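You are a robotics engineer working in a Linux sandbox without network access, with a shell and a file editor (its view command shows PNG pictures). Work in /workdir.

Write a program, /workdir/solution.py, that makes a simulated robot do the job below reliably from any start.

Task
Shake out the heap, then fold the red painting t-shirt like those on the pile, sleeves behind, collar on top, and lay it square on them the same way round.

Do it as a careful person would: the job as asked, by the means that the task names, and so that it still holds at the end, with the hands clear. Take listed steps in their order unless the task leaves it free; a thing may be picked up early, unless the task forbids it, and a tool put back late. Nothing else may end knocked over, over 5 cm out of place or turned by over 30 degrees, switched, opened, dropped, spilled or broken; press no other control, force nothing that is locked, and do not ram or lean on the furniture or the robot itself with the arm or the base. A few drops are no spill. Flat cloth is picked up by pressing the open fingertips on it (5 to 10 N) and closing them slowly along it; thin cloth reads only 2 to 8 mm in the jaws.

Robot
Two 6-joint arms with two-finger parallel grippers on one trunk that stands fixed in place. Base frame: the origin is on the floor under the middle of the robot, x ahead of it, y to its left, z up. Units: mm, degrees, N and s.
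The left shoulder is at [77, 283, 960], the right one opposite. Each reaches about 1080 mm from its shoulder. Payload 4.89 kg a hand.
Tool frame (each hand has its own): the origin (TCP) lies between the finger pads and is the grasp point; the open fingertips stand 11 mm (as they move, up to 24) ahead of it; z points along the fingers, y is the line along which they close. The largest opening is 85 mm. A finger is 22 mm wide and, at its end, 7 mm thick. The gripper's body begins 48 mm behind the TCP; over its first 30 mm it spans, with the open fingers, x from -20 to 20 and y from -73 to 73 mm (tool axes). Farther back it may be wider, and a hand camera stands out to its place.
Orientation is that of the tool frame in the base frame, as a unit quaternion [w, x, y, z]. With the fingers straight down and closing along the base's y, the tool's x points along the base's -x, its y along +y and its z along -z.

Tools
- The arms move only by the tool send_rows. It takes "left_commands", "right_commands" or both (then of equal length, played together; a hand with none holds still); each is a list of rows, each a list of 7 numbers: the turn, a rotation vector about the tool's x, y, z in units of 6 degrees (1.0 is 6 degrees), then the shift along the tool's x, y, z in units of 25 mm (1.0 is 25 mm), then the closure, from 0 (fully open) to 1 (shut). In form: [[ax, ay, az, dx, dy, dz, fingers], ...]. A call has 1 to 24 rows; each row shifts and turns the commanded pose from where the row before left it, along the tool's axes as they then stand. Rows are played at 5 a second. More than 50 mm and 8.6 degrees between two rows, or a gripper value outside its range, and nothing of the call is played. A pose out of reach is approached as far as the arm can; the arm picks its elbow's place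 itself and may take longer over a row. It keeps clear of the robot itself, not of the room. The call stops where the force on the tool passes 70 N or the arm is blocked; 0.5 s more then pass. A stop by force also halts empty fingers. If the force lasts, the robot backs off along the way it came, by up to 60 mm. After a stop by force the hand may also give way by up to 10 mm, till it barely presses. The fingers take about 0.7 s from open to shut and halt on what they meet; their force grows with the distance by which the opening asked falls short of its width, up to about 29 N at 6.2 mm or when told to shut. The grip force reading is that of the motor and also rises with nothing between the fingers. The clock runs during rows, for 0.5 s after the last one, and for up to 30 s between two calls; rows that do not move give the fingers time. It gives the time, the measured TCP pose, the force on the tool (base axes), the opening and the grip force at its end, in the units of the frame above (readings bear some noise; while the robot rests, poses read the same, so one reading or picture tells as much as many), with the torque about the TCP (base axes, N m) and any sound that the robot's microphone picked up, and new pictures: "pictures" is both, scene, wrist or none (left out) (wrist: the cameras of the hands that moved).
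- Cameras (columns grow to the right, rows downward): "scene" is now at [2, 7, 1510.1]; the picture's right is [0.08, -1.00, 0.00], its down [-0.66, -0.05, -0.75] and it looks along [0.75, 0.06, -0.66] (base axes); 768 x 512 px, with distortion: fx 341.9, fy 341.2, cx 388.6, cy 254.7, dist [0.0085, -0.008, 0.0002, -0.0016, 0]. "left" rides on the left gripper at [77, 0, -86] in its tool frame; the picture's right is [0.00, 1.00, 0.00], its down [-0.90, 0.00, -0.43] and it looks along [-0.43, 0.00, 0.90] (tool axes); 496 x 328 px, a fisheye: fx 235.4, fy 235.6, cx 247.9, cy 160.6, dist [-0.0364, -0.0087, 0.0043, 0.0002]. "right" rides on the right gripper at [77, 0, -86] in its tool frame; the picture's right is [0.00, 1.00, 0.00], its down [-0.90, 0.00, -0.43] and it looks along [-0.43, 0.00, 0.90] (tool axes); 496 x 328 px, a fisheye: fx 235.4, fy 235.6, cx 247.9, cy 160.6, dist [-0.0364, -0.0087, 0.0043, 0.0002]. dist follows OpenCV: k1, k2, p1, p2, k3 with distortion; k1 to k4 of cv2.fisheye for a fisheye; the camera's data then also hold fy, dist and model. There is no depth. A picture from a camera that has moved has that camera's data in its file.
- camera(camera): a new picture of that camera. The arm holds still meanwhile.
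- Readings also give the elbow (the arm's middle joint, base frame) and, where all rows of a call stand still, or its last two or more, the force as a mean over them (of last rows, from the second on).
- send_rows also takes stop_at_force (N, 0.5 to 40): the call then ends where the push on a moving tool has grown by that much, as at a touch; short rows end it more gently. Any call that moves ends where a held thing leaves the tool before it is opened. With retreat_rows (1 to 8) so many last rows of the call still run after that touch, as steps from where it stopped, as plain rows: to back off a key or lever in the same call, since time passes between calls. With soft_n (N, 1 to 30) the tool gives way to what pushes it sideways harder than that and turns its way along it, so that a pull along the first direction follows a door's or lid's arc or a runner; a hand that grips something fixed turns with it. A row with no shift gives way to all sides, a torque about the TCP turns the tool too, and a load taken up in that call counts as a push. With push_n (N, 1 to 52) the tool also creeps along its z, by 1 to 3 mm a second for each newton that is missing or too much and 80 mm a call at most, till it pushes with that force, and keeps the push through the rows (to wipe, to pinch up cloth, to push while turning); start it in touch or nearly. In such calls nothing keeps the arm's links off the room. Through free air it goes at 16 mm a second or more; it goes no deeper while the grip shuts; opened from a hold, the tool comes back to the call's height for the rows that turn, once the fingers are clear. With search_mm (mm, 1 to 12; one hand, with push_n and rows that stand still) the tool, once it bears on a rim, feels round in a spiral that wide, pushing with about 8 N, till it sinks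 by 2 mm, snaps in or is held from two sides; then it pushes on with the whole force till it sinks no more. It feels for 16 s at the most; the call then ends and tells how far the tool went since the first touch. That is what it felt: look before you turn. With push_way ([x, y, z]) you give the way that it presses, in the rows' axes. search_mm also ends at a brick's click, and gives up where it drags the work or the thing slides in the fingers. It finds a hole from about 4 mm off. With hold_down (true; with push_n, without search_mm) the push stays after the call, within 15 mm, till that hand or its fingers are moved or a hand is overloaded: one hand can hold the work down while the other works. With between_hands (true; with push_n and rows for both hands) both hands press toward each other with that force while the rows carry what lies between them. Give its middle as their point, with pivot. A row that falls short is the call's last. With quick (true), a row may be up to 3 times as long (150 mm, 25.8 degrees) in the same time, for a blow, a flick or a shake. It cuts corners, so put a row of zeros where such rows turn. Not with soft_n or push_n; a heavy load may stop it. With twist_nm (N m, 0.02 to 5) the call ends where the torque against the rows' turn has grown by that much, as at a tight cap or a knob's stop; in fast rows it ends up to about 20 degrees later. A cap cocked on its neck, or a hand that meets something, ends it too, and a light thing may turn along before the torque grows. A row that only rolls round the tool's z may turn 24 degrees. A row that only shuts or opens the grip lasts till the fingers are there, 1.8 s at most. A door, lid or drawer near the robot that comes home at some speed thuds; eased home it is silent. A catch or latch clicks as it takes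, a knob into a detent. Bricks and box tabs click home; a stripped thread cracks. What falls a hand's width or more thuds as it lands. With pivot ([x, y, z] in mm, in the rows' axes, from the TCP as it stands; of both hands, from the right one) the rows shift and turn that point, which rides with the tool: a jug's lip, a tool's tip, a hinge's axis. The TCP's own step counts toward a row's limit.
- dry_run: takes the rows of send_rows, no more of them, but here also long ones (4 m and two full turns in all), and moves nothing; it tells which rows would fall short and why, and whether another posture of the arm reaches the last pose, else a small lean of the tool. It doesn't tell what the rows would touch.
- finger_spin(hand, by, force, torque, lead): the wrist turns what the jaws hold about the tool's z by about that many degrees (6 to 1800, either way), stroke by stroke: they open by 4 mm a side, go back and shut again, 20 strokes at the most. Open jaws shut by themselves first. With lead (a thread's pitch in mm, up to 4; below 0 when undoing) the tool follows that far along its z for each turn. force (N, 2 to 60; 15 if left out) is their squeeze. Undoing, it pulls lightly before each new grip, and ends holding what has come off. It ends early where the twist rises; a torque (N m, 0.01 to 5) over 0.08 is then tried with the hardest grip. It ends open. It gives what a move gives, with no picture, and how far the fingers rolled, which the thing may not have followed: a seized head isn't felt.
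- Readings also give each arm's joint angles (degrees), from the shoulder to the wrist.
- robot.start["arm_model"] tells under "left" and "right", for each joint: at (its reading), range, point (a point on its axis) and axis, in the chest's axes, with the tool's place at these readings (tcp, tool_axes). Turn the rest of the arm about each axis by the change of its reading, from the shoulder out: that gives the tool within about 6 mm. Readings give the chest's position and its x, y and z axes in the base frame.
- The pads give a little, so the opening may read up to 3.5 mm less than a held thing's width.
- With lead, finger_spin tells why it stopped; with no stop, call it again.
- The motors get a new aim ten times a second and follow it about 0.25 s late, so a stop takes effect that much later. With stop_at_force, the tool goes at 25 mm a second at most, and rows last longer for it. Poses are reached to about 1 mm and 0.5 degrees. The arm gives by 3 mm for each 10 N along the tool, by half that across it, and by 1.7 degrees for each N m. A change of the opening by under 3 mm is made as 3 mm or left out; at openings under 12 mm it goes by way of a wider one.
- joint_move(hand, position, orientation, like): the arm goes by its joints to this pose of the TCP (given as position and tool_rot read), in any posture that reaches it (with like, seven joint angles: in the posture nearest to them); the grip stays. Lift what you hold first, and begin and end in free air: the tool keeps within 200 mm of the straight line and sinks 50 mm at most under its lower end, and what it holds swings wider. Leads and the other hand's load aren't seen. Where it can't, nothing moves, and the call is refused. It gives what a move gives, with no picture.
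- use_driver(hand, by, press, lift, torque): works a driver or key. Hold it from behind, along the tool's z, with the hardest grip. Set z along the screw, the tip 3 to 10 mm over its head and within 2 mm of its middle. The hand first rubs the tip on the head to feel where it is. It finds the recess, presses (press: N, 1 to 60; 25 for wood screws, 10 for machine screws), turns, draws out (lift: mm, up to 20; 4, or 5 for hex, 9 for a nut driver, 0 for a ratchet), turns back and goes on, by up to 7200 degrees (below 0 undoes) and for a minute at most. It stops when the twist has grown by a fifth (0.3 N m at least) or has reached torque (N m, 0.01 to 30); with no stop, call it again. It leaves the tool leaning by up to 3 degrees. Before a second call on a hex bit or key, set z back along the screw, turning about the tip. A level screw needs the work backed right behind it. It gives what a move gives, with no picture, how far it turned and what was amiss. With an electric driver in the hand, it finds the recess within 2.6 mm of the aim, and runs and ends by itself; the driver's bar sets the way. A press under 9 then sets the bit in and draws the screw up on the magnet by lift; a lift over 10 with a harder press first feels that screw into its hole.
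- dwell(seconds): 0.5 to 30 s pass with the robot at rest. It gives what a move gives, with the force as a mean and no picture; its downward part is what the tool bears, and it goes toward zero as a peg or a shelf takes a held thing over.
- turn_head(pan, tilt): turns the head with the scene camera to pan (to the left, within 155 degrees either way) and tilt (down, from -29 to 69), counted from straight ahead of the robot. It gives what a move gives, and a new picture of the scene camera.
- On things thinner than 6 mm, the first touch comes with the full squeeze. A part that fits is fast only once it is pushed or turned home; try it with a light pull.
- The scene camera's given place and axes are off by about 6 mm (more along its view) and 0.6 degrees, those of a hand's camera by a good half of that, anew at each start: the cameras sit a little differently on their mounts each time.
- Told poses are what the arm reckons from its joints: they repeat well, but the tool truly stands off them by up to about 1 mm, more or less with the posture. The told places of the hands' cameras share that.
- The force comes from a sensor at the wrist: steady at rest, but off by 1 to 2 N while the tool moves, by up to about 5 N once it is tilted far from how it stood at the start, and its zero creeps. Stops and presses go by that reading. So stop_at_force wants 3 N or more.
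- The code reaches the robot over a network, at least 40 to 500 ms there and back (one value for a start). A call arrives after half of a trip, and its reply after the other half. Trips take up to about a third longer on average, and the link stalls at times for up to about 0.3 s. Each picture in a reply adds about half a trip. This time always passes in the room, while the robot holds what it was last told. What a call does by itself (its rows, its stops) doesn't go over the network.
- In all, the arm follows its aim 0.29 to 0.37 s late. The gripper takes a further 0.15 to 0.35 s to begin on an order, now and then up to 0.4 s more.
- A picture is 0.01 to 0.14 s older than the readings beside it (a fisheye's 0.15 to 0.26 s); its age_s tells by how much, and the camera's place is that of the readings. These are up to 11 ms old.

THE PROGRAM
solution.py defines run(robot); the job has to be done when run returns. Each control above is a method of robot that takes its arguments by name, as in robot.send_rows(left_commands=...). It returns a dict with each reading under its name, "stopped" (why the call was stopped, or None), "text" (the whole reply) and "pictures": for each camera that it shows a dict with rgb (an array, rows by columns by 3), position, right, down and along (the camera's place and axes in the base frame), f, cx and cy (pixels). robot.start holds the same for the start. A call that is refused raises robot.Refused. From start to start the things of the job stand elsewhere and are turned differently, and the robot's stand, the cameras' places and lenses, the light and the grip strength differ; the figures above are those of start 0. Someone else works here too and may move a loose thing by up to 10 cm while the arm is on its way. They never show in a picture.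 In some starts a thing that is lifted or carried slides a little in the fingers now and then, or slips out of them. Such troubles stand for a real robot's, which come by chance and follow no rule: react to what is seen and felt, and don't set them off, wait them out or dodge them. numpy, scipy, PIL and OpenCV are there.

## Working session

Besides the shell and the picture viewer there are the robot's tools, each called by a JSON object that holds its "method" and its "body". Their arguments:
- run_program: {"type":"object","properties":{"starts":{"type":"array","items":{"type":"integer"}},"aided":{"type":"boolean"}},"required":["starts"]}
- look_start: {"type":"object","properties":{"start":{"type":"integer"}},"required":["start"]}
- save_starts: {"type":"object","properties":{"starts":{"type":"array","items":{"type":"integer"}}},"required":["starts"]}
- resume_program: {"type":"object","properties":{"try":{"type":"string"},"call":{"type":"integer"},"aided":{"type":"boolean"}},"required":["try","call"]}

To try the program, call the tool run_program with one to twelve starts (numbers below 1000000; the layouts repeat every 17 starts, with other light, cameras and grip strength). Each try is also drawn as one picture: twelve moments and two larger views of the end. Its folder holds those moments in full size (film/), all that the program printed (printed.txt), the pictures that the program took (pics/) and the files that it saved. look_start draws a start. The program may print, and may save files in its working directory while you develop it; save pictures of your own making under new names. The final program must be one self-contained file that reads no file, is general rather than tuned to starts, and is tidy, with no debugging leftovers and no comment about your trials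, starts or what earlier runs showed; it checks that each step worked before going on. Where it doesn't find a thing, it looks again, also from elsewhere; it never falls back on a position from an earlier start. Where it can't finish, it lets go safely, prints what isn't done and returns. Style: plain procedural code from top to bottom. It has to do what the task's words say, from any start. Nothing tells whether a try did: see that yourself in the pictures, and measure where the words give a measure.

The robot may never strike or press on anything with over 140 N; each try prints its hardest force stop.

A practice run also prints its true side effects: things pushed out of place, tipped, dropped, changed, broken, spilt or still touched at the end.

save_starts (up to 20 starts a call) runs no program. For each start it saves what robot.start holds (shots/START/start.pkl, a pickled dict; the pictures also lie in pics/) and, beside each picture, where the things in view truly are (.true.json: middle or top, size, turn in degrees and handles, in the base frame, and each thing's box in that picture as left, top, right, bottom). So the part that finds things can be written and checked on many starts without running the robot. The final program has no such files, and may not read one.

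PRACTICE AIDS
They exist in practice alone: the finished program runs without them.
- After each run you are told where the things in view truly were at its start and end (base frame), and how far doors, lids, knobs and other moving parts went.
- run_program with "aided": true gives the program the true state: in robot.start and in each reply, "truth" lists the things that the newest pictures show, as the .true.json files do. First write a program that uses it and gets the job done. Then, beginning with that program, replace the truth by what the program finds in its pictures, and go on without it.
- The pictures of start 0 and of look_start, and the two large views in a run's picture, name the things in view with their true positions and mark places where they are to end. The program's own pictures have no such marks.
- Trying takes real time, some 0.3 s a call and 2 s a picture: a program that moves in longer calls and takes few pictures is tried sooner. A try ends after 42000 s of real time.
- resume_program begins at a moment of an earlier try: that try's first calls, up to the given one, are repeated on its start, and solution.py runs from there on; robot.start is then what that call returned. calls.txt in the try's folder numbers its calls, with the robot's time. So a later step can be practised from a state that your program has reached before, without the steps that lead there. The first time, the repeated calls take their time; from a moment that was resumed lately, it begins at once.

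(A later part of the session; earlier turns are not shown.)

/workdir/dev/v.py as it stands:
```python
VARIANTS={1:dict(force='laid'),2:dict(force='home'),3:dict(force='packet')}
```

```bash
cd /workdir/dev; ls; wc -l a_base.py b_see.py c_steps.py z_dev.py fake.py v.py; cat a_base.py
```

```text
a_base.py
a_base_008.py
a_base_011.py
a_base_012.py
b_see.py
b_see_008.py
b_see_011.py
b_see_012.py
c_steps.py
c_steps_008.py
c_steps_011.py
c_steps_012.py
cam.py
chain.py
chain2.py
e1.py
e2.py
e2b.py
e3.py
e4.py
e5.py
fake.py
kin.py
kv.py
lib0.py
lib1.py
mk.sh
mont.py
ov.py
t_e3.py
t_h.py
t_kin.py
t_p.py
t_p2.py
t_rect.py
t_see.py
t_shelf.py
t_tab.py
tips.py
v.py
v_011.py
v_012.py
vis.py
z_dev.py
z_dev_011.py
z_dev_012.py
  304 a_base.py
  249 b_see.py
  757 c_steps.py
   62 z_dev.py
  119 fake.py
    1 v.py
 1492 total
"""Shake out the red t-shirt, fold it like those on the pile and lay it on them.

Plans are made in the table's frame: the origin is the near right corner of its
top, x runs to the wall, y to the left and z up. Millimetres and degrees.
"""
import cv2
import numpy as np
from scipy.spatial.transform import Rotation, Slerp

HANDS = ('left', 'right')
SIDE = {'left': 1, 'right': -1}
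UP = np.array([0.0, 0.0, 1.0])
USUAL_TABLE_HEIGHT = 740.0      # first guess; the top is then felt with a finger
SHELF = (455.0, -15.0, 612.0)   # the arms keep out of the room beyond, left of and above this
GIVE = 0.3                      # how far an arm gives for each newton along its tool
STROKE = 28.0                   # how far the fingers stroke an edge that they have laid down
ATTEMPTS = 4
CELL = 2.0                      # size of a cell in views from above
GRID_X = np.arange(-130.0, 800.0, CELL)
GRID_Y = np.arange(-160.0, 1300.0, CELL)

S = {}                          # the robot, its newest readings, the table's frame


class Trouble(Exception):
    """A step did not work."""


# ---------------------------------------------------------------- geometry

def way(angle):
    return np.array([np.cos(np.radians(angle)), np.sin(np.radians(angle)), 0.0])


def heading(vector):
    return float(np.degrees(np.arctan2(vector[1], vector[0])))


def wrap(angle):
    return (angle + 180.0) % 360.0 - 180.0


def length(vector):
    return float(np.linalg.norm(vector))


def unit(vector):
    return vector / (length(vector) + 1e-9)


def at(point, z):
    return np.array([point[0], point[1], z], float)


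def down(yaw):
    """Fingers straight down, closing along yaw + 90, the camera facing along yaw."""
    return Rotation.from_euler('yz', [180.0, yaw], degrees=True)


def lean(toward, angle):
    """The turn that swings downward fingers toward a heading."""
    return Rotation.from_rotvec(way(toward - 90.0) * np.radians(angle))


def spin(angle):
    return Rotation.from_euler('z', angle, degrees=True)


def set_frame(angle, origin, depth):
    S.update(turn=spin(-angle), origin=np.array(origin, float), wall=depth)
    S['base'] = {hand: in_frame([60.0, 420.0 * SIDE[hand], 960.0]) for hand in HANDS}


def in_frame(point):
    return S['turn'].apply(np.asarray(point, float) - S['origin'])


# ---------------------------------------------------------------- the arms

def pose(hand):
    w, x, y, z = S['now'][hand + '_tool_rot']
    return in_frame(S['now'][hand + '_position']), S['turn'] * Rotation.from_quat([x, y, z, w])


def split(rot):
    """An orientation as a lean from upright and a yaw."""
    fingers = rot.apply([0, 0, 1])
    tilt = lean(heading(fingers), np.degrees(np.arccos(np.clip(-fingers[2], -1.0, 1.0))))
    return tilt, heading((tilt.inv() * rot).apply([0, 1, 0])) - 90.0


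def yaw_of(hand):
    return split(pose(hand)[1])[1]


def easy_yaw(hand, point):
    """The yaw at which the wrist is in the middle of its range."""
    return bearing(hand, point) + SIDE[hand] * np.degrees(np.arcsin(134.0 / max(distance(hand, point), 200.0)))


def bearing(hand, point):
    return heading(point - S['base'][hand])


def distance(hand, point):
    return length((point - S['base'][hand])[:2])


def finger_length(gap):
    """How far the fingertips stand ahead of the TCP at this opening."""
    return 11.0 + 0.935 * (np.sqrt(57.15 ** 2 - (gap / 2 - 4.9) ** 2) - 43.0)


def arm_balls(hand, point, rot):
    """Balls (x, y, z, radius) that hold the arm in this pose; None if it is out of reach."""
    base, axes = S['base'][hand], rot.as_matrix()
    wrist = point - 242.0 * axes[:, 2] - base
    out = np.hypot(wrist[0], wrist[1])
    if out < 150.0:
        return None
    ahead = way(heading(wrist) + SIDE[hand] * np.degrees(np.arcsin(134.0 / out)))
    across = np.array([-ahead[1], ahead[0], 0.0])
    knuckle = wrist - 100.0 * unit(np.cross(axes[:, 2], across))
    r, z = knuckle @ ahead, knuckle[2]
    bend = (r * r + z * z - 425.0 ** 2 - 392.0 ** 2) / (2 * 425.0 * 392.0)
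    if bend > np.cos(np.radians(20.0)):
        return None
    rise = np.arctan2(r, z) - np.arctan2(392.0 * np.sqrt(max(1 - bend ** 2, 0.0)), 425.0 + 392.0 * bend)
    elbow = 425.0 * (ahead * np.sin(rise) + UP * np.cos(rise))
    end = ahead * r + UP * z
    tool = point - base
    balls = [(elbow, 70), (elbow - SIDE[hand] * 138.0 * across, 75), (elbow * 0.67 + end * 0.33, 50),
             (elbow * 0.33 + end * 0.67, 50), (end, 65), (knuckle, 65), (wrist, 68),
             (tool - 165.0 * axes[:, 2], 45), (tool - 90.0 * axes[:, 2], 55), (tool + axes @ [77, 0, -100], 35)]
    return np.array([[*(base + centre), radius] for centre, radius in balls])


def lean_to_reach(hand, point, rot):
    for angle in range(0, 75, 3):
        if arm_balls(hand, point, lean(bearing(hand, point), angle) * rot) is not None:
            return angle
    raise Trouble('a place is out of reach of the %s arm' % hand)


def kept_clear(hand, point, rot):
    """The nearest place to this one at which the arm stays off the robot, the shelf and the wall."""
    wrist = point - rot.apply([0, 0, 242.0])
    point = point + way(bearing(hand, wrist)) * max((282.0 if point[2] < 100.0 else 250.0) - distance(hand, wrist), 0.0)
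    for _ in range(40):
        balls = arm_balls(hand, point, rot)
        if balls is None:
            break
        inside = balls[:, :3] - SHELF
        room = np.linalg.norm(np.minimum(inside, 0.0), axis=1) - balls[:, 3]
        worst = np.argmin(room)
        if np.max(balls[:, 0] + balls[:, 3]) > S['wall'] - 10.0:
            point = point - [8.0, 0.0, 0.0]
        elif room[worst] < 8.0:
            point = point - ([8.0, 0.0, 0.0] if inside[worst, 0] < inside[worst, 2] else [0.0, 0.0, 8.0])
        else:
            break
    return point


def handy_yaw(hand, point, closing):
    """Of the yaws that close along this heading, the one that suits the wrist best."""
    middle = easy_yaw(hand, point)
    now = middle + wrap(yaw_of(hand) - middle)
    yaws = [middle + wrap(closing + side - middle) for side in (90.0, -90.0)]
    return min(yaws, key=lambda yaw: abs(yaw - now) + 0.3 * abs(yaw - middle) + 999 * (abs(yaw - middle) > 120))


def call(control, **arguments):
    try:
        reply = getattr(S['robot'], control)(**arguments)
    except S['robot'].Refused as refusal:
        S['now'].update(S['robot'].dwell(seconds=0.5))
        raise Trouble('the robot refused a move: %s' % refusal)
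    S['now'].update(reply)
    dev_reply(control, arguments, reply)  #dev
    return reply


def between(hand, first, second, count):
    """Evenly spaced poses after the first up to the second; the wrist turns within its range."""
    (tilt, yaw), (last_tilt, last_yaw) = split(first[1]), split(second[1])
    easy, last_easy = easy_yaw(hand, first[0]), easy_yaw(hand, second[0])
    turn = wrap(last_yaw - last_easy) - wrap(yaw - easy) + wrap(last_easy - easy)
    tilts = Slerp([0, 1], Rotation.concatenate([tilt, last_tilt]))
    return [(first[0] + (second[0] - first[0]) * t, tilts(t) * down(yaw + turn * t), second[2])
            for t in np.arange(1, count + 1) / count]


def rows_needed(hand, first, second, step, turn):
    third = between(hand, first, second, 3)[0][1]
    return int(np.ceil(max(length(second[0] - first[0]) / step,
                           3 * np.degrees((first[1].inv() * third).magnitude()) / turn, 1e-3)))


def commanded(hand):
    """The pose that the next rows start from; a pinch leaves it a little deeper than measured."""
    point, rot = pose(hand)
    return point + rot.apply([0, 0, S['pressed'][hand]]), rot, S['closure'][hand]


def move(*legs, **options):
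    """Play legs like dict(left=(point, rot, closure), right=..., step=mm a row, rows=at least).

    What a leg leaves out stays as it is. A tool leans outward where its arm would fall short.
    """
    hands = [hand for hand in HANDS if any(hand in leg for leg in legs)]
    paths = {hand: [commanded(hand)] for hand in hands}
    for leg in legs:
        goals = {}
        for hand in hands:
            given = tuple(leg.get(hand, ())) + (None,) * 3
            goals[hand] = tuple(old if new is None else new for old, new in zip(paths[hand][-1], given))
        step = leg.get('step', 45.0)
        turn = leg.get('turn', np.clip(step / 5.0, 8.0, 24.0))
        count = max([leg.get('rows', 1)] + [rows_needed(hand, paths[hand][-1], goals[hand], step, turn) for hand in hands])
        for hand in hands:
            paths[hand] += between(hand, paths[hand][-1], goals[hand], count)
    for hand, path in paths.items():
        need = np.array([lean_to_reach(hand, point, rot) for point, rot, _ in path[1:]])
        index = np.arange(len(need))
        need = np.max(need - 6 * abs(index[:, None] - index), axis=1)
        for i, (point, rot, closure) in enumerate(path[1:]):
            rot = lean(bearing(hand, point), need[i]) * rot
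            path[i + 1] = (kept_clear(hand, point, rot), rot, closure)
            dev_guard(hand, point, path[i + 1][0], need[i])  #dev
    return play(paths, **options)


def send(rows, pictures='none', **options):
    """Send rows of (turn in degrees, shift in mm, closure), both in the axes of each hand's tool."""
    commands = {hand + '_commands': [[*map(float, turn / 6.0), *map(float, shift / 25.0), float(closure)]
                                     for turn, shift, closure in each] for hand, each in rows.items()}
    if any(length(turn) > 8.5 or length(shift) > 49.7 for each in rows.values() for turn, shift, _ in each):
        options['quick'] = True
    for hand, each in rows.items():
        S['pressed'][hand], S['closure'][hand] = 0.0, each[-1][2]
    reply = call('send_rows', pictures=pictures, **commands, **options)
    if reply['stopped'] and 'stop_at_force' not in options:
        raise Trouble('a move was stopped: %s' % reply['stopped'])
    return reply


def play(paths, pictures='none', **options):
    """Send the paths in short calls; the last 14 rows go in one, so that a swing keeps its timing."""
    steps = {hand: path[:1] for hand, path in paths.items()}
    for i in range(1, len(next(iter(paths.values())))):
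        count = max(rows_needed(hand, path[i - 1], path[i], 149.0, 25.3) for hand, path in paths.items())
        for hand, path in paths.items():
            steps[hand] += between(hand, path[i - 1], path[i], count)
    total = len(next(iter(steps.values())))
    first = 1
    for last in sorted(range(total, 1, -14)):
        rows = {}
        for hand in steps:
            poses = [commanded(hand)] + steps[hand][first:last]
            rows[hand] = [(np.degrees((old[1].inv() * new[1]).as_rotvec()), old[1].inv().apply(new[0] - old[0]), new[2])
                          for old, new in zip(poses, poses[1:])]
        reply = send(rows, pictures if last == total else 'none', **options)
        if reply['stopped']:
            break
        if any(length(pose(hand)[0] - steps[hand][last - 1][0]) > 20.0 for hand in steps):
            raise Trouble('an arm fell short')
        first = last
    return reply


def closure_for(gap):
    return 1.0 - gap / 85.0


def parked():
    """A place for the right hand beside the table, out of the left arm's way."""
    base = S['base']['right']
    y = min(base[1], -230.0)
    point = np.array([base[0] + np.sqrt(max(420.0 ** 2 - (y - base[1]) ** 2, 0.0)), y, 270.0])
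    return point, down(bearing('right', point) + 30.0), 0.0


def looking(hand, point, height, tilt=12.0):
    """The pose in which the hand's camera is over this point, as far as the arm reaches upright."""
    rot = lean(90.0 * SIDE[hand], tilt) * down(-90.0 * SIDE[hand])
    place = at(point, height) - rot.apply([77, 0, -86])
    outward = way(bearing(hand, place))
    place += outward * max(330.0 - distance(hand, place), 0.0)
    while arm_balls(hand, place, rot) is None and distance(hand, place) > 500.0:
        place -= outward * 10.0
    return place, rot, 0.0


def feel_height(point, guess):
    """The height of what lies at this point, felt with the shut left hand."""
    rot = down(-90.0)
    move(dict(left=(at(point, guess + 150.0), rot, 1.0), step=110), dict(left=(at(point, guess + 50.0),), step=40))
    reply = move(dict(left=(at(point, guess - 5.0),), step=5), stop_at_force=4.0)
    if not reply['stopped']:
        raise Trouble('felt nothing under the hand')
    return pose('left')[0][2] - finger_length(0.0)
```

```bash
cd /workdir/dev; cat b_see.py
```

```text
# ---------------------------------------------------------------- seeing

def tints(rgb):
    """Redness, yellowness and brightness, as logarithms so that shade changes them little."""
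    logs = np.log(cv2.GaussianBlur(rgb.astype(np.float32), (0, 0), 0.7) + 6.0)
    return logs[..., 0] - logs[..., 1], logs[..., 1] - logs[..., 2], logs[..., 1]


def is_red(rgb):
    red, yellow, _ = tints(rgb)
    return (red > 0.5) & (red - yellow > 0.3) & (rgb[..., 0] > 25)


def disc(radius):
    size = 2 * int(round(radius / CELL)) + 1
    return cv2.getStructuringElement(cv2.MORPH_ELLIPSE, (size, size))


def morph(mask, operation, radius):
    return cv2.morphologyEx(mask.astype(np.uint8), operation, disc(radius)) > 0


def largest(mask):
    """The largest patch of the mask, with its holes filled."""
    outlines = cv2.findContours(mask.astype(np.uint8), cv2.RETR_EXTERNAL, cv2.CHAIN_APPROX_NONE)[0]
    patch = np.zeros(mask.shape, np.uint8)
    if outlines:
        cv2.drawContours(patch, [max(outlines, key=cv2.contourArea)], -1, 1, -1)
    return patch > 0


def points(mask):
    return np.stack([GRID_X[rows], GRID_Y[columns], np.zeros(len(rows))], axis=1)


def from_above(picture, level):
    """The picture redrawn on the table's grid, true for things at this height; black where unseen."""
    axes = S['turn'].apply(np.array([picture['right'], picture['down'], picture['along']], float))
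    camera = in_frame(picture['position'])
    dx, dy = (GRID_X - camera[0]).astype(np.float32)[:, None], (GRID_Y - camera[1]).astype(np.float32)
    x, y, z = [dx * float(axis[0]) + dy * float(axis[1]) + float((level - camera[2]) * axis[2]) for axis in axes]
    k = [float(value) for value in picture['dist']]
    if picture['model'] == 'fisheye':
        r = np.hypot(x, y) + 1e-6
        t = np.arctan2(r, z)
        t2 = t * t
        scale = t * (1 + t2 * (k[0] + t2 * (k[1] + t2 * (k[2] + t2 * k[3])))) / r
        u, v, seen = x * scale, y * scale, t < 1.05
    else:
        a, b = x / np.maximum(z, 1.0), y / np.maximum(z, 1.0)
        r2 = np.minimum(a * a + b * b, 3.0)
        scale = 1 + r2 * (k[0] + r2 * (k[1] + r2 * k[4]))
        u = a * scale + 2 * k[2] * a * b + k[3] * (r2 + 2 * a * a)
        v = b * scale + k[2] * (r2 + 2 * b * b) + 2 * k[3] * a * b
        seen = r2 < 3.0
    columns = np.where(seen, picture['f'] * u + picture['cx'], -9).astype(np.float32)
    rows = np.where(seen, picture['fy'] * v + picture['cy'], -9).astype(np.float32)
    return cv2.remap(picture['rgb'], columns, rows, cv2.INTER_LINEAR)


def find_cloth(pictures, level=4.0):
    """The cells that the red shirt covers in any of these pictures."""
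    red = np.any([is_red(from_above(picture, level)) for picture in pictures], axis=0)
    cloth = largest(morph(red, cv2.MORPH_CLOSE, 4.0))
    dev_cloth(pictures, level, cloth)  #dev
    if cloth.sum() * CELL ** 2 < 3000.0:
        raise Trouble('the red shirt is not in view')
    S['shirt'] = points(cloth).mean(axis=0)
    return cloth


def find_table(picture):
    """The heading, near right corner and depth of the table under the red heap, or None."""
    heap = largest(is_red(picture['rgb'])).astype(np.uint8)
    if heap.sum() < 300:
        return None
    red, yellow, light = tints(cv2.GaussianBlur(picture['rgb'], (0, 0), 1.2))
    ring = cv2.dilate(heap, np.ones((61, 61), np.uint8)) > cv2.dilate(heap, np.ones((21, 21), np.uint8))
    ring &= yellow >= np.median(yellow[ring])
    red, yellow, shade = [each - np.median(each[ring]) for each in (red, yellow, light)]
    top = (abs(red) < 0.07) & (yellow > -0.11) & (yellow < 0.15) & (shade > -0.6)
    top &= np.hypot(*np.gradient(cv2.GaussianBlur(light, (0, 0), 1.0))) < 0.016
    top = largest(cv2.morphologyEx(top.astype(np.uint8), cv2.MORPH_OPEN, np.ones((5, 5), np.uint8)))
    top = cv2.dilate(top.astype(np.uint8), np.ones((7, 7), np.uint8))
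    if top.sum() < 8000:
        return None
    pixels = cv2.findContours(top, cv2.RETR_EXTERNAL, cv2.CHAIN_APPROX_NONE)[0][0].astype(float)
    lens = np.array([[picture['f'], 0, picture['cx']], [0, picture['fy'], picture['cy']], [0, 0, 1]])
    flat = cv2.undistortPoints(pixels, lens, np.asarray(picture['dist'], float))[:, 0]
    rays = flat[:, :1] * picture['right'] + flat[:, 1:] * picture['down'] + picture['along']
    rim = picture['position'] + rays * (USUAL_TABLE_HEIGHT - picture['position'][2]) / rays[:, 2:]
    fits = []
    for angle in np.arange(-70.0, 30.0, 0.25):
        x, y = rim @ way(angle), rim @ way(angle + 90.0)
        edges = [(x, np.percentile(x, 1)), (x, np.percentile(x, 99)), (y, np.percentile(y, 1))]
        fits.append((sum(np.sum(abs(values - edge) < 8.0) for values, edge in edges), angle, edges))
    _, angle, edges = max(fits, key=lambda fit: fit[0])
    near, far, right = [np.median(values[abs(values - edge) < 12.0]) for values, edge in edges]
    return angle, at(way(angle) * near + way(angle + 90.0) * right, USUAL_TABLE_HEIGHT), far - near


def rectangle(cells):
    """The middle, heading, length and width of the rectangle that fits these cells best."""
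    angle = float(np.degrees(np.angle(-np.sum(((cells - cells.mean(axis=0)) @ [1, 1j, 0]) ** 4)))) / 4
    x, y = [np.percentile(cells @ way(angle + turn), [0.4, 99.6]) for turn in (0.0, 90.0)]
    return way(angle) * x.mean() + way(angle + 90.0) * y.mean(), angle, np.ptp(x) + CELL, np.ptp(y) + CELL


def find_pile(picture, level):
    """The top shirt of the pile: middle, heading of the collar, length and width; or None."""
    view = from_above(picture, level)
    red, yellow, light = tints(view)
    seen = on_table(morph(view.max(axis=2) > 20, cv2.MORPH_ERODE, 4.0))
    if seen.sum() < 9000:
        return None
    foreign = np.hypot(red - np.median(red[seen]), yellow - np.median(yellow[seen])) > 0.3
    dyed = seen & foreign & (np.hypot(red, yellow) > 0.22) & ~is_red(view)
    pile = largest(morph(dyed, cv2.MORPH_OPEN, 10.0))
    if pile.sum() * CELL ** 2 < 20000.0:
        return None
    tint = np.median(red[pile]), np.median(yellow[pile])
    alike = morph(pile, cv2.MORPH_DILATE, 90.0) & (view.max(axis=2) > 20) & (np.hypot(red - tint[0], yellow - tint[1]) < 0.25)
    top = largest(morph(morph(alike, cv2.MORPH_CLOSE, 6.0), cv2.MORPH_OPEN, 6.0))
    middle, angle, along, across = rectangle(points(top))
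    inner = morph(top, cv2.MORPH_ERODE, 12.0) & morph(alike, cv2.MORPH_ERODE, 6.0)
    seams = cv2.morphologyEx(cv2.GaussianBlur(light, (0, 0), 1.5), cv2.MORPH_BLACKHAT, disc(16.0))[inner]
    cells = points(inner) - middle
    ends = []
    for turn in (0.0, 90.0, 180.0, 270.0):
        size = (along, across) if turn % 180.0 == 0 else (across, along)
        neck = (cells @ way(angle + turn) > size[0] / 2 - 85.0) & (abs(cells @ way(angle + turn + 90.0)) < 70.0)
        ends.append((np.mean(seams[neck]) if neck.any() else 0.0, wrap(angle + turn), size))
    _, angle, size = max(ends)
    dev_log('pile', middle.round(), angle, np.round(size), [round(float(e[0]), 3) for e in ends], round(top.sum() * CELL ** 2 / size[0] / size[1], 2))  #dev
    return dict(middle=middle, angle=angle, length=size[0], width=size[1], tint=tint)


def off_pile(cells):
    """How far these points lie outside the pile's outline; below zero on it."""
    pile = S['pile']
    return np.maximum(abs((cells - pile['middle']) @ way(pile['angle'])) - pile['length'] / 2,
                      abs((cells - pile['middle']) @ way(pile['angle'] + 90.0)) - pile['width'] / 2)


def pile_showing(picture, cloth):
    """The area of the pile's top shirt that shows well outside the red one."""
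    view = from_above(picture, S['pile_top'] - 5.0)
    red, yellow, _ = tints(view)
    alike = (view.max(axis=2) > 20) & (np.hypot(red - S['pile']['tint'][0], yellow - S['pile']['tint'][1]) < 0.25)
    return np.sum(alike & morph(cloth, cv2.MORPH_DILATE, 80.0) & ~morph(cloth, cv2.MORPH_DILATE, 14.0)) * CELL ** 2


def beyond(point, angle):
    """The cells that lie beyond this point toward this heading."""
    ahead = way(angle)
    return (GRID_X[:, None] - point[0]) * ahead[0] + (GRID_Y - point[1]) * ahead[1] > 0


def on_table(cloth):
    return cloth & (GRID_X[:, None] > 8.0) & (GRID_Y > 8.0)


def corner(cloth, angle):
    """The cloth's farthest point toward this heading, and the heading in which that part points."""
    cells = points(cloth)
    reach = cells @ way(angle)
    tip = cells[reach > reach.max() - 4.0].mean(axis=0)
    near = cells[np.linalg.norm(cells - tip, axis=1) < 60.0]
    return tip, heading(tip - near.mean(axis=0))


def loose_end(cloth):
    """The end of the largest part that sticks out of a heap, and its heading."""
    cells = points(cloth)
    body = morph(cloth, cv2.MORPH_OPEN, 50.0)
    lobe = largest(morph(cloth & ~body, cv2.MORPH_OPEN, 8.0))
    if not body.any() or lobe.sum() * CELL ** 2 < 500.0:
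        middle = cells.mean(axis=0)
        return corner(cloth, heading(cells[np.argmax(np.linalg.norm(cells - middle, axis=1))] - middle))
    part = points(lobe)
    middle = part.mean(axis=0)
    angle = heading(middle - cells[np.linalg.norm(cells - middle, axis=1) < 110.0].mean(axis=0))
    return middle + way(angle) * np.percentile((part - middle) @ way(angle), 98), angle


def hem_corners(cloth, angle):
    """The left and right corner of a straight, square end toward this heading; or None."""
    left, right = corner(cloth, angle + 45.0)[0], corner(cloth, angle - 45.0)[0]
    width, outward = length(left - right), heading(left - right) - 90.0
    cells = points(cloth) - (left + right) / 2
    cells = cells[cells @ way(outward) > -170.0]
    inside = np.sum((cells @ way(outward) < 5.0) & (abs(cells @ way(outward + 90.0)) < width / 2 + 5.0))
    match = inside / (len(cells) + width * 170.0 / CELL ** 2 - inside + 1.0)
    dev_log('hem', left.round(), right.round(), round(width), round(match, 2))  #dev
    return (left, right) if width > 285.0 and match > 0.84 else None


def paint_spots(pictures, cloth):
    """How many light spots of paint show on the cloth; they are on the shirt's front."""
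    inner = morph(cloth, cv2.MORPH_ERODE, 14.0)
    counts = []
    for picture in pictures:
        view = from_above(picture, 4.0)
        red, light = is_red(view), tints(view)[2]
        if np.sum(inner & red) > 500:
            spots = inner & largest(red) & ~red & (light > np.median(light[inner & red]) + 0.35)
            sizes = cv2.connectedComponentsWithStats(spots.astype(np.uint8))[2][1:, 4] * CELL ** 2
            counts.append(int(np.sum((sizes > 12.0) & (sizes < 900.0))))
    return max(counts, default=0)


def measure(cloth, angle, skip=0.0):
    """A lengthwise cloth that points about this way: the middle of its near end, its heading and
    length, and its left and right edge in slices of 10 mm (distance along, left, right).
    The share skip of its length, at the near end, has no say in where its middle line runs."""
    cells = points(cloth)
    origin = cells.mean(axis=0)
    for last in (False, False, True):
        along, across = (cells - origin) @ way(angle), (cells - origin) @ way(angle + 90.0)
        middle = along[abs(across) < 80.0]
        near, far = np.percentile(middle, 0.5) - CELL, np.percentile(middle, 99.5) + CELL
        slices = np.array([(x - near, np.max(edge), np.min(edge)) for x in np.arange(near + 15.0, far - 10.0, 10.0)
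                           for edge in [across[abs(along - x) < 5.0]] if len(edge)])
        origin = origin + way(angle) * near
        if last:
            return origin, angle, far - near, slices
        slices = slices[int(skip * len(slices)):]
        x, y = slices[:, 0], slices[:, 1:].mean(axis=1)
        i, j = np.triu_indices(len(x), len(x) // 3)
        slope = np.median((y[j] - y[i]) / (x[j] - x[i]))
        origin = origin + way(angle + 90.0) * np.median(y - slope * x)
        angle += np.degrees(np.arctan(slope))


def cloth_shift(picture, cloth, point, level):
    """By how much the outline round this point has to be shifted to match a closer picture,
    and the share that then still differs."""
    row, column = np.searchsorted(GRID_X, point[0]), np.searchsorted(GRID_Y, point[1])
    close = largest(is_red(from_above(picture, level)))
    wide = np.pad(close, 40)[row + 12:row + 69, column + 12:column + 69].astype(np.float32)
    patch = np.pad(cloth, 40)[row + 20:row + 61, column + 20:column + 61].astype(np.float32)
    steps = np.arange(-8, 9)
    misfit = cv2.matchTemplate(wide, patch, cv2.TM_SQDIFF) / patch.size
    i, j = np.unravel_index(np.argmin(misfit + 0.0007 * (steps[:, None] ** 2 + steps ** 2)), misfit.shape)
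    dev_log('shift', steps[i] * CELL, steps[j] * CELL, round(float(misfit[i, j]), 3))  #dev
    return np.array([steps[i], steps[j], 0.0]) * CELL, misfit[i, j]
```

```bash
cd /workdir/dev; sed -n 1,380p c_steps.py
```

```text
# ---------------------------------------------------------------- handling cloth

def lifted(hands, height=110.0):
    return dict(step=50, **{hand: (at(pose(hand)[0], max(pose(hand)[0][2], height)),) for hand in hands})


def raised(hands, height):
    return dict(step=45, **{hand: (pose(hand)[0] + UP * height,) for hand in hands})


def opened(hands, gap=36.0):
    return dict(rows=1, **{hand: (None, None, closure_for(gap)) for hand in hands})


def survey(middle, *before, level=4.0):
    """After these legs, look down on the cloth with both hands' cameras, one from each side."""
    views = {hand: looking(hand, middle + [0.0, 215.0 * SIDE[hand], 0.0], 395.0, tilt=0.0) for hand in HANDS}
    reply = move(*before, dict(step=110, **views), dict(rows=1), pictures='wrist')
    pictures = [reply['pictures'][hand] for hand in HANDS]
    return find_cloth(pictures, level), pictures


def peer(point, height, *before):
    """After these legs, take a picture with the left hand's camera over this point."""
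    views = dict(left=looking('left', point, height), right=parked(), step=110)
    return move(*before, views, dict(rows=1), pictures='wrist')['pictures']['left']


def look_for_shirt():
    """The shirt's outline; it is sought where it was last seen, then over the rest of the table."""
    for spot in (S['shirt'] + [40.0, 0.0, 0.0], at([250.0, 250.0], 0.0), at([250.0, 650.0], 0.0), at([500.0, 400.0], 0.0)):
        picture = peer(np.maximum(spot, [100.0, 150.0, 0.0]), 345.0)
        if largest(is_red(from_above(picture, 10.0))).sum() * CELL ** 2 > 3000.0:
            cloth = find_cloth([picture], 10.0)
            if length(S['shirt'] - spot) > 110.0:
                cloth = find_cloth([peer(np.maximum(S['shirt'], [100.0, 150.0, 0.0]), 345.0)], 10.0)
            return cloth
    raise Trouble('the red shirt is not on the table')


def pinch_pose(hand, point, closing, gap, level, inward):
    """The pose with both fingertips on the cloth, turned and leaning as little as the reach needs.
    Close to the other hand, the fingers lean inward, so that the wrists stay apart."""
    poses = []
    for aside in (0.0, 15.0, -15.0, 30.0, -30.0, 45.0, -45.0, 60.0, -60.0, 90.0):
        yaw = handy_yaw(hand, point, closing + aside)
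        toward = yaw if abs(wrap(yaw - (bearing(hand, point) if inward is None else inward))) < 90.0 else yaw + 180.0
        for angle in range(0 if inward is None else 9, 49, 3):
            rot = lean(toward, angle) * down(yaw)
            place = at(point, level + 11.0 * np.sin(np.radians(angle))) - rot.apply([0, 0, finger_length(gap)])
            if all(arm_balls(hand, place - rot.apply([0, 0, back]), rot) is not None for back in (-15.0, 110.0)):
                poses.append((0.6 * abs(aside) + angle, aside, angle, place, rot))
                break
    if not poses:
        raise Trouble('the cloth is out of reach of the %s hand' % hand)
    dev_log('pose', hand, np.round(point[:2]), 'aside, lean', min(poses, key=lambda each: each[0])[1:3])  #dev
    return min(poses, key=lambda each: each[0])[1:]


def inward_headings(places):
    """For hands that work close together, the heading from each to the other."""
    if len(places) < 2 or length(places['left'] - places['right']) > 230.0:
        return dict.fromkeys(places)
    return dict(left=heading(places['right'] - places['left']), right=heading(places['left'] - places['right']))


def press_and_shut(idle, gap):
    """Bring the open fingertips to bear on the cloth and close them slowly along it. They grow longer
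    as they close, so the hands rise a little meanwhile. idle is each hand's force reading in free air."""
    def push(hand):
        return S['now'][hand + '_force'][2] - idle[hand]

    def row(hand, rise, opening):
        return np.zeros(3), pose(hand)[1].inv().apply(UP * rise), closure_for(opening)

    for _ in range(7):
        rows = {hand: [row(hand, (push(hand) - 7.5) * GIVE, gap)] for hand in idle if abs(push(hand) - 7.5) > 3.7}
        if not rows:
            break
        send(rows)
    longer = finger_length(0.0) - finger_length(gap)
    ramp = ((0.05, 0.67), (0.45, 0.33), (0.25, 0.33), (0.0, 0.0))
    send({hand: [row(hand, longer * rise, gap * opening) for rise, opening in ramp] for hand in idle})
    for hand in idle:
        S['pressed'][hand] = max(push(hand), 0.0) * GIVE


def pinch(cloth, targets, gap=45.0, level=4.0, **others):
    """Pinch up the cloth at hand: (point, closing heading). Tells by how much each hand is turned aside."""
    inward = inward_headings({hand: point for hand, (point, _) in targets.items()})
    aside, cells = {}, points(cloth)
    for attempt, gap in enumerate((gap, gap + 12.0, gap + 22.0)):
        poses = {hand: pinch_pose(hand, *target, gap, level, inward[hand]) for hand, target in targets.items()}
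        above = {hand: (place - rot.apply([0, 0, 110.0]), rot, closure_for(gap)) for hand, (_, _, place, rot) in poses.items()}
        again = [opened(targets, gap), lifted(targets, level + 66.0)] if attempt else []
        reply = move(*again, dict(step=110, **above, **others), dict(rows=1), pictures='wrist')
        near, touch = {}, {}
        for hand, (aside[hand], slant, place, rot) in poses.items():
            shift, misfit = cloth_shift(reply['pictures'][hand], cloth, targets[hand][0], level + 2.0)
            if misfit > 0.36 and slant < 25.0 and not attempt:
                raise Trouble('the cloth is no longer where it was seen')
            place = place + shift if misfit < 0.2 else place
            near[hand], touch[hand] = (place - rot.apply([0, 0, 16.0]),), (place,)
        move(dict(step=48, **near), dict(step=17, **touch))
        if attempt < OPT['by_position']:  #dev
            press_and_shut({hand: reply[hand + '_force'][2] for hand in targets}, gap)
        else:  #dev
            dev_push_pinch(targets, poses)  #dev
        targets = {hand: (point + 7.0 * unit(cells[np.linalg.norm(cells - point, axis=1) < 70.0].mean(axis=0) - point), closing)
                   for hand, (point, closing) in targets.items() if not holds(hand)}
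        if not targets:
            return aside
        dev_log('MISSED', list(targets))  #dev
    raise Trouble('the fingers did not catch the cloth')


def holds(hand):
    return 0.8 < S['now'][hand + '_finger_gap'] < 22.0


def check_hold(hands):
    for hand in hands:
        if not holds(hand):
            raise Trouble('the cloth slipped from the %s hand' % hand)


def fingertips(hand):
    point, rot = pose(hand)
    return at(point + rot.apply([0, 0, finger_length(0.0)]), 0.0)


def let_go():
    """Bring what the hands hold down onto the table, open them and lift them."""
    high = [hand for hand in HANDS if holds(hand) and pose(hand)[0][2] > 140.0]
    if high:
        hands = HANDS if length(pose('left')[0] - pose('right')[0]) < 520.0 else high
        shift = [S['near'] + 170.0, 265.0, 0.0] - np.mean([pose(hand)[0] for hand in hands], axis=0)
        over = {hand: pose(hand)[0] + at(shift, 0.0) for hand in hands}
        move(dict(step=60, **{hand: (point,) for hand, point in over.items()}),
             dict(step=60, **{hand: (at(point, 140.0),) for hand, point in over.items()}))
    move(opened(HANDS, 50.0), lifted(HANDS, 200.0))


def side_by_side(middle, angle, span, yaws, tilt=0.0, **pace):
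    """A leg that puts the hands on either side of this point, across this heading."""
    return dict(**pace, **{hand: (middle + way(angle + 90.0) * SIDE[hand] * span / 2, lean(angle, tilt) * down(yaws[hand]))
                           for hand in HANDS})


def carried_yaws(middle, angle, span):
    """The yaws with which the hands hold the cloth as they do now, when they stand across this heading."""
    turn = wrap(angle + 90.0 - heading(pose('left')[0] - pose('right')[0]))
    yaws = {}
    for hand in HANDS:
        easy = easy_yaw(hand, middle + way(angle + 90.0) * SIDE[hand] * span / 2)
        yaws[hand] = easy + np.clip(wrap(yaw_of(hand) + turn - easy), -145.0, 145.0)
    return yaws


def laying_poses(ends, toward, yaws, level, tilt, stroke):
    """The poses in which to let go of edges that were drawn toward this heading: the fingers
    point back along the cloth, as far as the arms allow."""
    inward, poses = inward_headings(ends), {}
    for hand, end in ends.items():
        upright = down(yaws[hand]) if inward[hand] is None else lean(inward[hand], 10.0) * down(yaws[hand])
        last = at(end + way(toward) * stroke, level + 30.0)
        for angle in np.arange(tilt, -1.0, -5.0):
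            rot = lean(toward + 180.0, angle) * upright
            back = last - rot.apply([0, 0, 85.0])
            if min(distance(each, last - rot.apply([0, 0, 266.0])) for each in HANDS) > 320.0 \
                    and arm_balls(hand, back, rot) is not None and kept_clear(hand, back, rot)[0] > back[0] - 10.0:
                break
        rot = lean(bearing(hand, end), lean_to_reach(hand, last - way(bearing(hand, end)) * 8.0, rot)) * rot
        slant = np.degrees(np.arccos(-rot.apply([0, 0, 1])[2]))
        dev_log('lay', hand, np.round(end[:2]), 'fingers', rot.apply([0, 0, 1]).round(2))  #dev
        poses[hand] = (at(end, level + 0.4 * slant) - rot.apply([0, 0, finger_length(0.0)]), rot)
    return poses


def stroke_and_leave(poses, stroke):
    """Legs that let go of the edges, stroke them flat and withdraw the fingers."""
    return [opened(poses), dict(step=18, **{hand: (place + stroke,) for hand, (place, _) in poses.items()}),
            dict(step=45, **{hand: (place + stroke - rot.apply([0, 0, 85.0]),) for hand, (place, rot) in poses.items()})]


def turn_over(ends, toward, height, aside, level, tilt):
    """Carry the held edges over in an arc to their ends. Gives the legs that leave them there."""
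    finals = laying_poses(ends, toward, {hand: yaw_of(hand) - 2.0 * aside[hand] for hand in ends}, level, tilt, STROKE)
    legs = []
    for t in np.arange(1, 10) / 9:
        s = 0.5 * t + 0.25 * (1 - np.cos(np.pi * t))
        legs.append(dict(step=100))
        for hand, (place, rot) in finals.items():
            start = pose(hand)
            turning = Slerp([0, 1], Rotation.concatenate([start[1], rot]))
            legs[-1][hand] = (start[0] + (place - start[0]) * s + UP * height * max(np.sin(np.pi * t), 0.0) ** 0.8, turning(s))
    move(*legs)
    check_hold(ends)
    return stroke_and_leave(finals, way(toward) * STROKE)


# ---------------------------------------------------------------- sliding the pile

def curve(start, end, toward, step):
    """Poses (point, heading) between two, moving always toward their heading plus this angle."""
    size = length(end[0] - start[0])
    knots = np.array([start[0], start[0] + way(start[1] + toward) * size / 3, end[0] - way(end[1] + toward) * size / 3, end[0]])
    poses = []
    for t in np.linspace(0.0, 1.0, int(size / step) + 2):
        point = np.array([(1 - t) ** 3, 3 * t * (1 - t) ** 2, 3 * t * t * (1 - t), t ** 3]) @ knots
        speed = np.array([(1 - t) ** 2, 2 * t * (1 - t), t * t]) @ np.diff(knots, axis=0)
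        poses.append((point, start[1] + wrap(heading(speed) - toward - start[1])))
    return poses


def outline(middle, angle, along, across):
    return np.array([middle + way(angle) * along * i / 2 + way(angle + 90.0) * across * j / 2
                     for i, j in ((1, 1), (1, 0), (1, -1), (-1, -1), (-1, 0), (-1, 1))])


def pile_pose():
    return S['pile']['middle'], S['pile']['angle']


def shirt_pose(cloth, angle):
    """The middle and heading of the folded shirt, which points about this way."""
    middle, turned = rectangle(points(cloth))[:2]
    return middle, angle + (turned - angle + 45.0) % 90.0 - 45.0


def see_pile(picture):
    """Note where the pile is now. Once the red shirt hides it, it is followed by that shirt."""
    if S['load']:
        offset, turn = S['load']
        middle, angle = shirt_pose(find_cloth([picture], S['pile_top'] + 10.0), S['pile']['angle'] + turn)
        S['pile'].update(middle=middle - spin(angle).apply(offset), angle=angle - turn)
        return
    pile = find_pile(picture, S['pile_top'] - 10.0)
    for aside in ([0.0, 150.0, 0.0], [0.0, -150.0, 0.0], [0.0, 350.0, 0.0]):
        pile = pile or find_pile(peer(S['pile']['middle'] + aside, 400.0), S['pile_top'] - 10.0)
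    if pile is None:
        raise Trouble('lost sight of the pile')
    S['pile'].update(middle=pile['middle'], angle=S['pile']['angle'] + (pile['angle'] - S['pile']['angle'] + 45.0) % 90.0 - 45.0)


def push_pile(poses, toward):
    """Slide the pile through these poses with the open left fingers and look at it. Gives that picture."""
    half = (S['pile']['width'] if toward % 180.0 else S['pile']['length']) / 2 + 14.0
    start = poses[0][0] - way(poses[0][1] + toward) * half
    turn = 0.0 if abs(wrap(poses[0][1] + toward - easy_yaw('left', start))) < 155.0 else 180.0

    def behind(middle, angle, back, z, step):
        rot = lean(angle + toward, 8.0) * down(angle + toward + turn)
        tips = at(middle - way(angle + toward) * (half + back), z + 4.5)
        return dict(left=(tips - rot.apply([0, 0, finger_length(85.0)]), rot, 0.0), step=step)

    move(behind(*poses[0], 35.0, 150.0, 110), behind(*poses[0], 35.0, 25.0, 45), behind(*poses[0], 30.0, 0.0, 15))
    move(behind(*poses[0], 0.0, 0.0, 15), *[behind(*each, 0.0, 0.0, 48) for each in poses[1:]])
    S['pile'].update(middle=poses[-1][0], angle=poses[-1][1])
    picture = peer(poses[-1][0], 420.0, behind(*poses[-1], 25.0, 10.0, 28), behind(*poses[-1], 35.0, 150.0, 60))
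    see_pile(picture)
    return picture


def way_to_packet(start, fold, angle):
    """The poses through which the pile slides sideways to just before the fold; None if there is no room."""
    size = S['pile']['length'] + 30.0, S['pile']['width'] + 20.0
    ways = []
    for gap in range(40, 161, 10):
        goal = fold - way(angle) * (gap + size[0] / 2)
        poses = curve(start, (goal, angle), -90.0, 40.0)
        corners = np.concatenate([outline(*each, *size) for each in poses]) - fold
        beside = corners[abs(corners @ way(angle + 90.0)) < 140.0]
        bend = np.max(abs(np.diff([each[1] for each in poses]))) / 40.0
        hands = [distance(hand, goal - way(angle) * 125.0 + way(angle + 90.0) * 100.0 * SIDE[hand]) for hand in HANDS]
        if np.max(beside @ way(angle)) < -15.0 and bend < 0.27 and (gap == 40 or goal[0] > 65.0 and min(hands) > 310.0):
            ways.append((gap + 300.0 * bend, poses))
    return min(ways, key=lambda each: each[0])[1] if ways else None


def fetch_pile(fold, angle):
    """Slide the pile to just before the folded shirt, where both hands reach it."""
    dev_mark('fetch')  #dev
    see_pile(peer(S['pile']['middle'], 400.0))
    S['home'] = pile_pose()
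    for _ in range(4):
        now = pile_pose()
        dev_log('fetch: along', round((now[0] - fold) @ way(angle)), 'across', round((now[0] - fold) @ way(angle + 90.0)), 'turn', round(now[1] - angle))  #dev
        if abs((now[0] - fold) @ way(angle + 90.0)) < 45.0:
            return
        for shift in (0, -30, 30, -60, 60, -90, 90, -120, 120, -150, -180):
            start = now[0] + way(now[1]) * shift, now[1]
            poses = way_to_packet(start, fold, angle)
            if poses:
                break
        else:
            raise Trouble('there is no room to slide the pile')
        dev_log('fetch: shift', shift, 'goal', poses[-1])  #dev
        toward = -90.0 if shift == 0 else 0.0 if shift > 0 else 180.0
        if shift:
            poses = curve(now, (start[0] + way(now[1] + toward) * 15.0, now[1]), toward, 40.0)
        push_pile(poses, toward)
    raise Trouble('the pile did not slide')


def return_pile():
    """Slide the pile back to where it was. Gives the last picture of it, if it had to be moved."""
    dev_mark('return')  #dev
    home, picture = S['home'], None
    for tolerance in (24.0, 24.0, 24.0, 30.0, 36.0, 42.0):
        now = pile_pose()
        off, turn = home[0] - now[0], wrap(home[1] - now[1])
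        dev_log('return: off', off.round(), 'turn', round(turn))  #dev
        if length(off) < tolerance:
            S['home'] = None
            return picture
        along, across = off @ way(now[1] + turn / 2), off @ way(now[1] + turn / 2 + 90.0)
        toward = 90.0 * np.sign(across) if abs(across) > min(abs(along), 100.0) else 90.0 - 90.0 * np.sign(along)
        far, aside = (abs(across), -along * np.sign(across)) if toward % 180.0 else (abs(along), across * np.sign(along))
        turn = np.clip(turn, -far / 6.0, far / 6.0)
        aside = np.clip(aside, -far * far / 2000.0, far * far / 2000.0)
        ahead = now[1] + turn / 2 + toward
        goal = now[0] + way(ahead) * far + way(ahead + 90.0) * aside, now[1] + turn
        picture = push_pile(curve(now, goal, toward, 40.0), toward)
    raise Trouble('the pile did not slide back')


# ---------------------------------------------------------------- finding the work

def near_line():
    """The nearest line across the table on which both hands can work in comfort."""
    for x in np.arange(35.0, 300.0, 5.0):
        line = [np.array([x, y, 0.0]) for y in range(40, 481, 40)]
        if all(distance(hand, point) > 300.0 for hand in HANDS for point in line) and \
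                S['turn'].inv().apply(line[0])[0] + S['origin'][0] > 295.0:
            break
    return x


def find_work():
    """Find the table and the heap and the pile on it, and feel how high the table and the pile are."""
    set_frame(0.0, [0.0, 0.0, 0.0], 1e4)
    picture = call('camera', camera='scene')['pictures']['scene']
    table = find_table(picture)
    for pan, tilt in ((0, 50), (-30, 45), (30, 45), (-60, 40), (60, 40)):
        if table is None:
            picture = call('turn_head', pan=pan, tilt=tilt)['pictures']['scene']
            table = find_table(picture)
    if table is None:
        raise Trouble('found no table with a red shirt on it')
    set_frame(*table)
    heap = points(find_cloth([picture], 50.0))
    move(dict(step=70, **{hand: (at(pose(hand)[0] - [30.0, 0.0, 0.0], 270.0),) for hand in HANDS}))
    for y in (650.0, 950.0, 350.0):
        pile = find_pile(peer(np.array([220.0, y, 0.0]), 400.0), 36.0)
        if pile:
            break
    else:
        raise Trouble('found no pile of folded shirts')
    spots = [pile['middle'] + aside for aside in ([60.0, -235.0, 0.0], [-50.0, -235.0, 0.0], [235.0, 0.0, 0.0])]
    bare = max(spots, key=lambda spot: min(np.min(np.linalg.norm(heap - spot, axis=1)), 60.0))
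    felt = feel_height(bare, 0.0) - 2.0
    dev_log('table felt', round(felt + S['origin'][2], 1), bare.round())  #dev
    set_frame(table[0], table[1] + UP * felt, table[2])
    S['pile_top'] = feel_height(pile['middle'], 40.0) + 2.0
    dev_log('pile felt', round(S['pile_top'], 1))  #dev
    S['pile'] = find_pile(peer(pile['middle'], 400.0, lifted(['left'], 150.0)), S['pile_top'] - 10.0) or pile
    S['near'] = near_line()


def choose_place():
    """Where the neck of the flat shirt is to lie, and the heading of its hem: on the table,
    beside the pile, and neither too far from the arms nor too near them."""
    necks = np.array([[x, y, 0.0] for x in range(10, 281, 10) for y in range(220, 351, 10)])
    pile, places = S['pile'], []
    for angle in range(-28, 13, 4):
        def spot(along, across):
            return necks + way(angle) * along + way(angle + 90.0) * across

        def reach(along, across):
```

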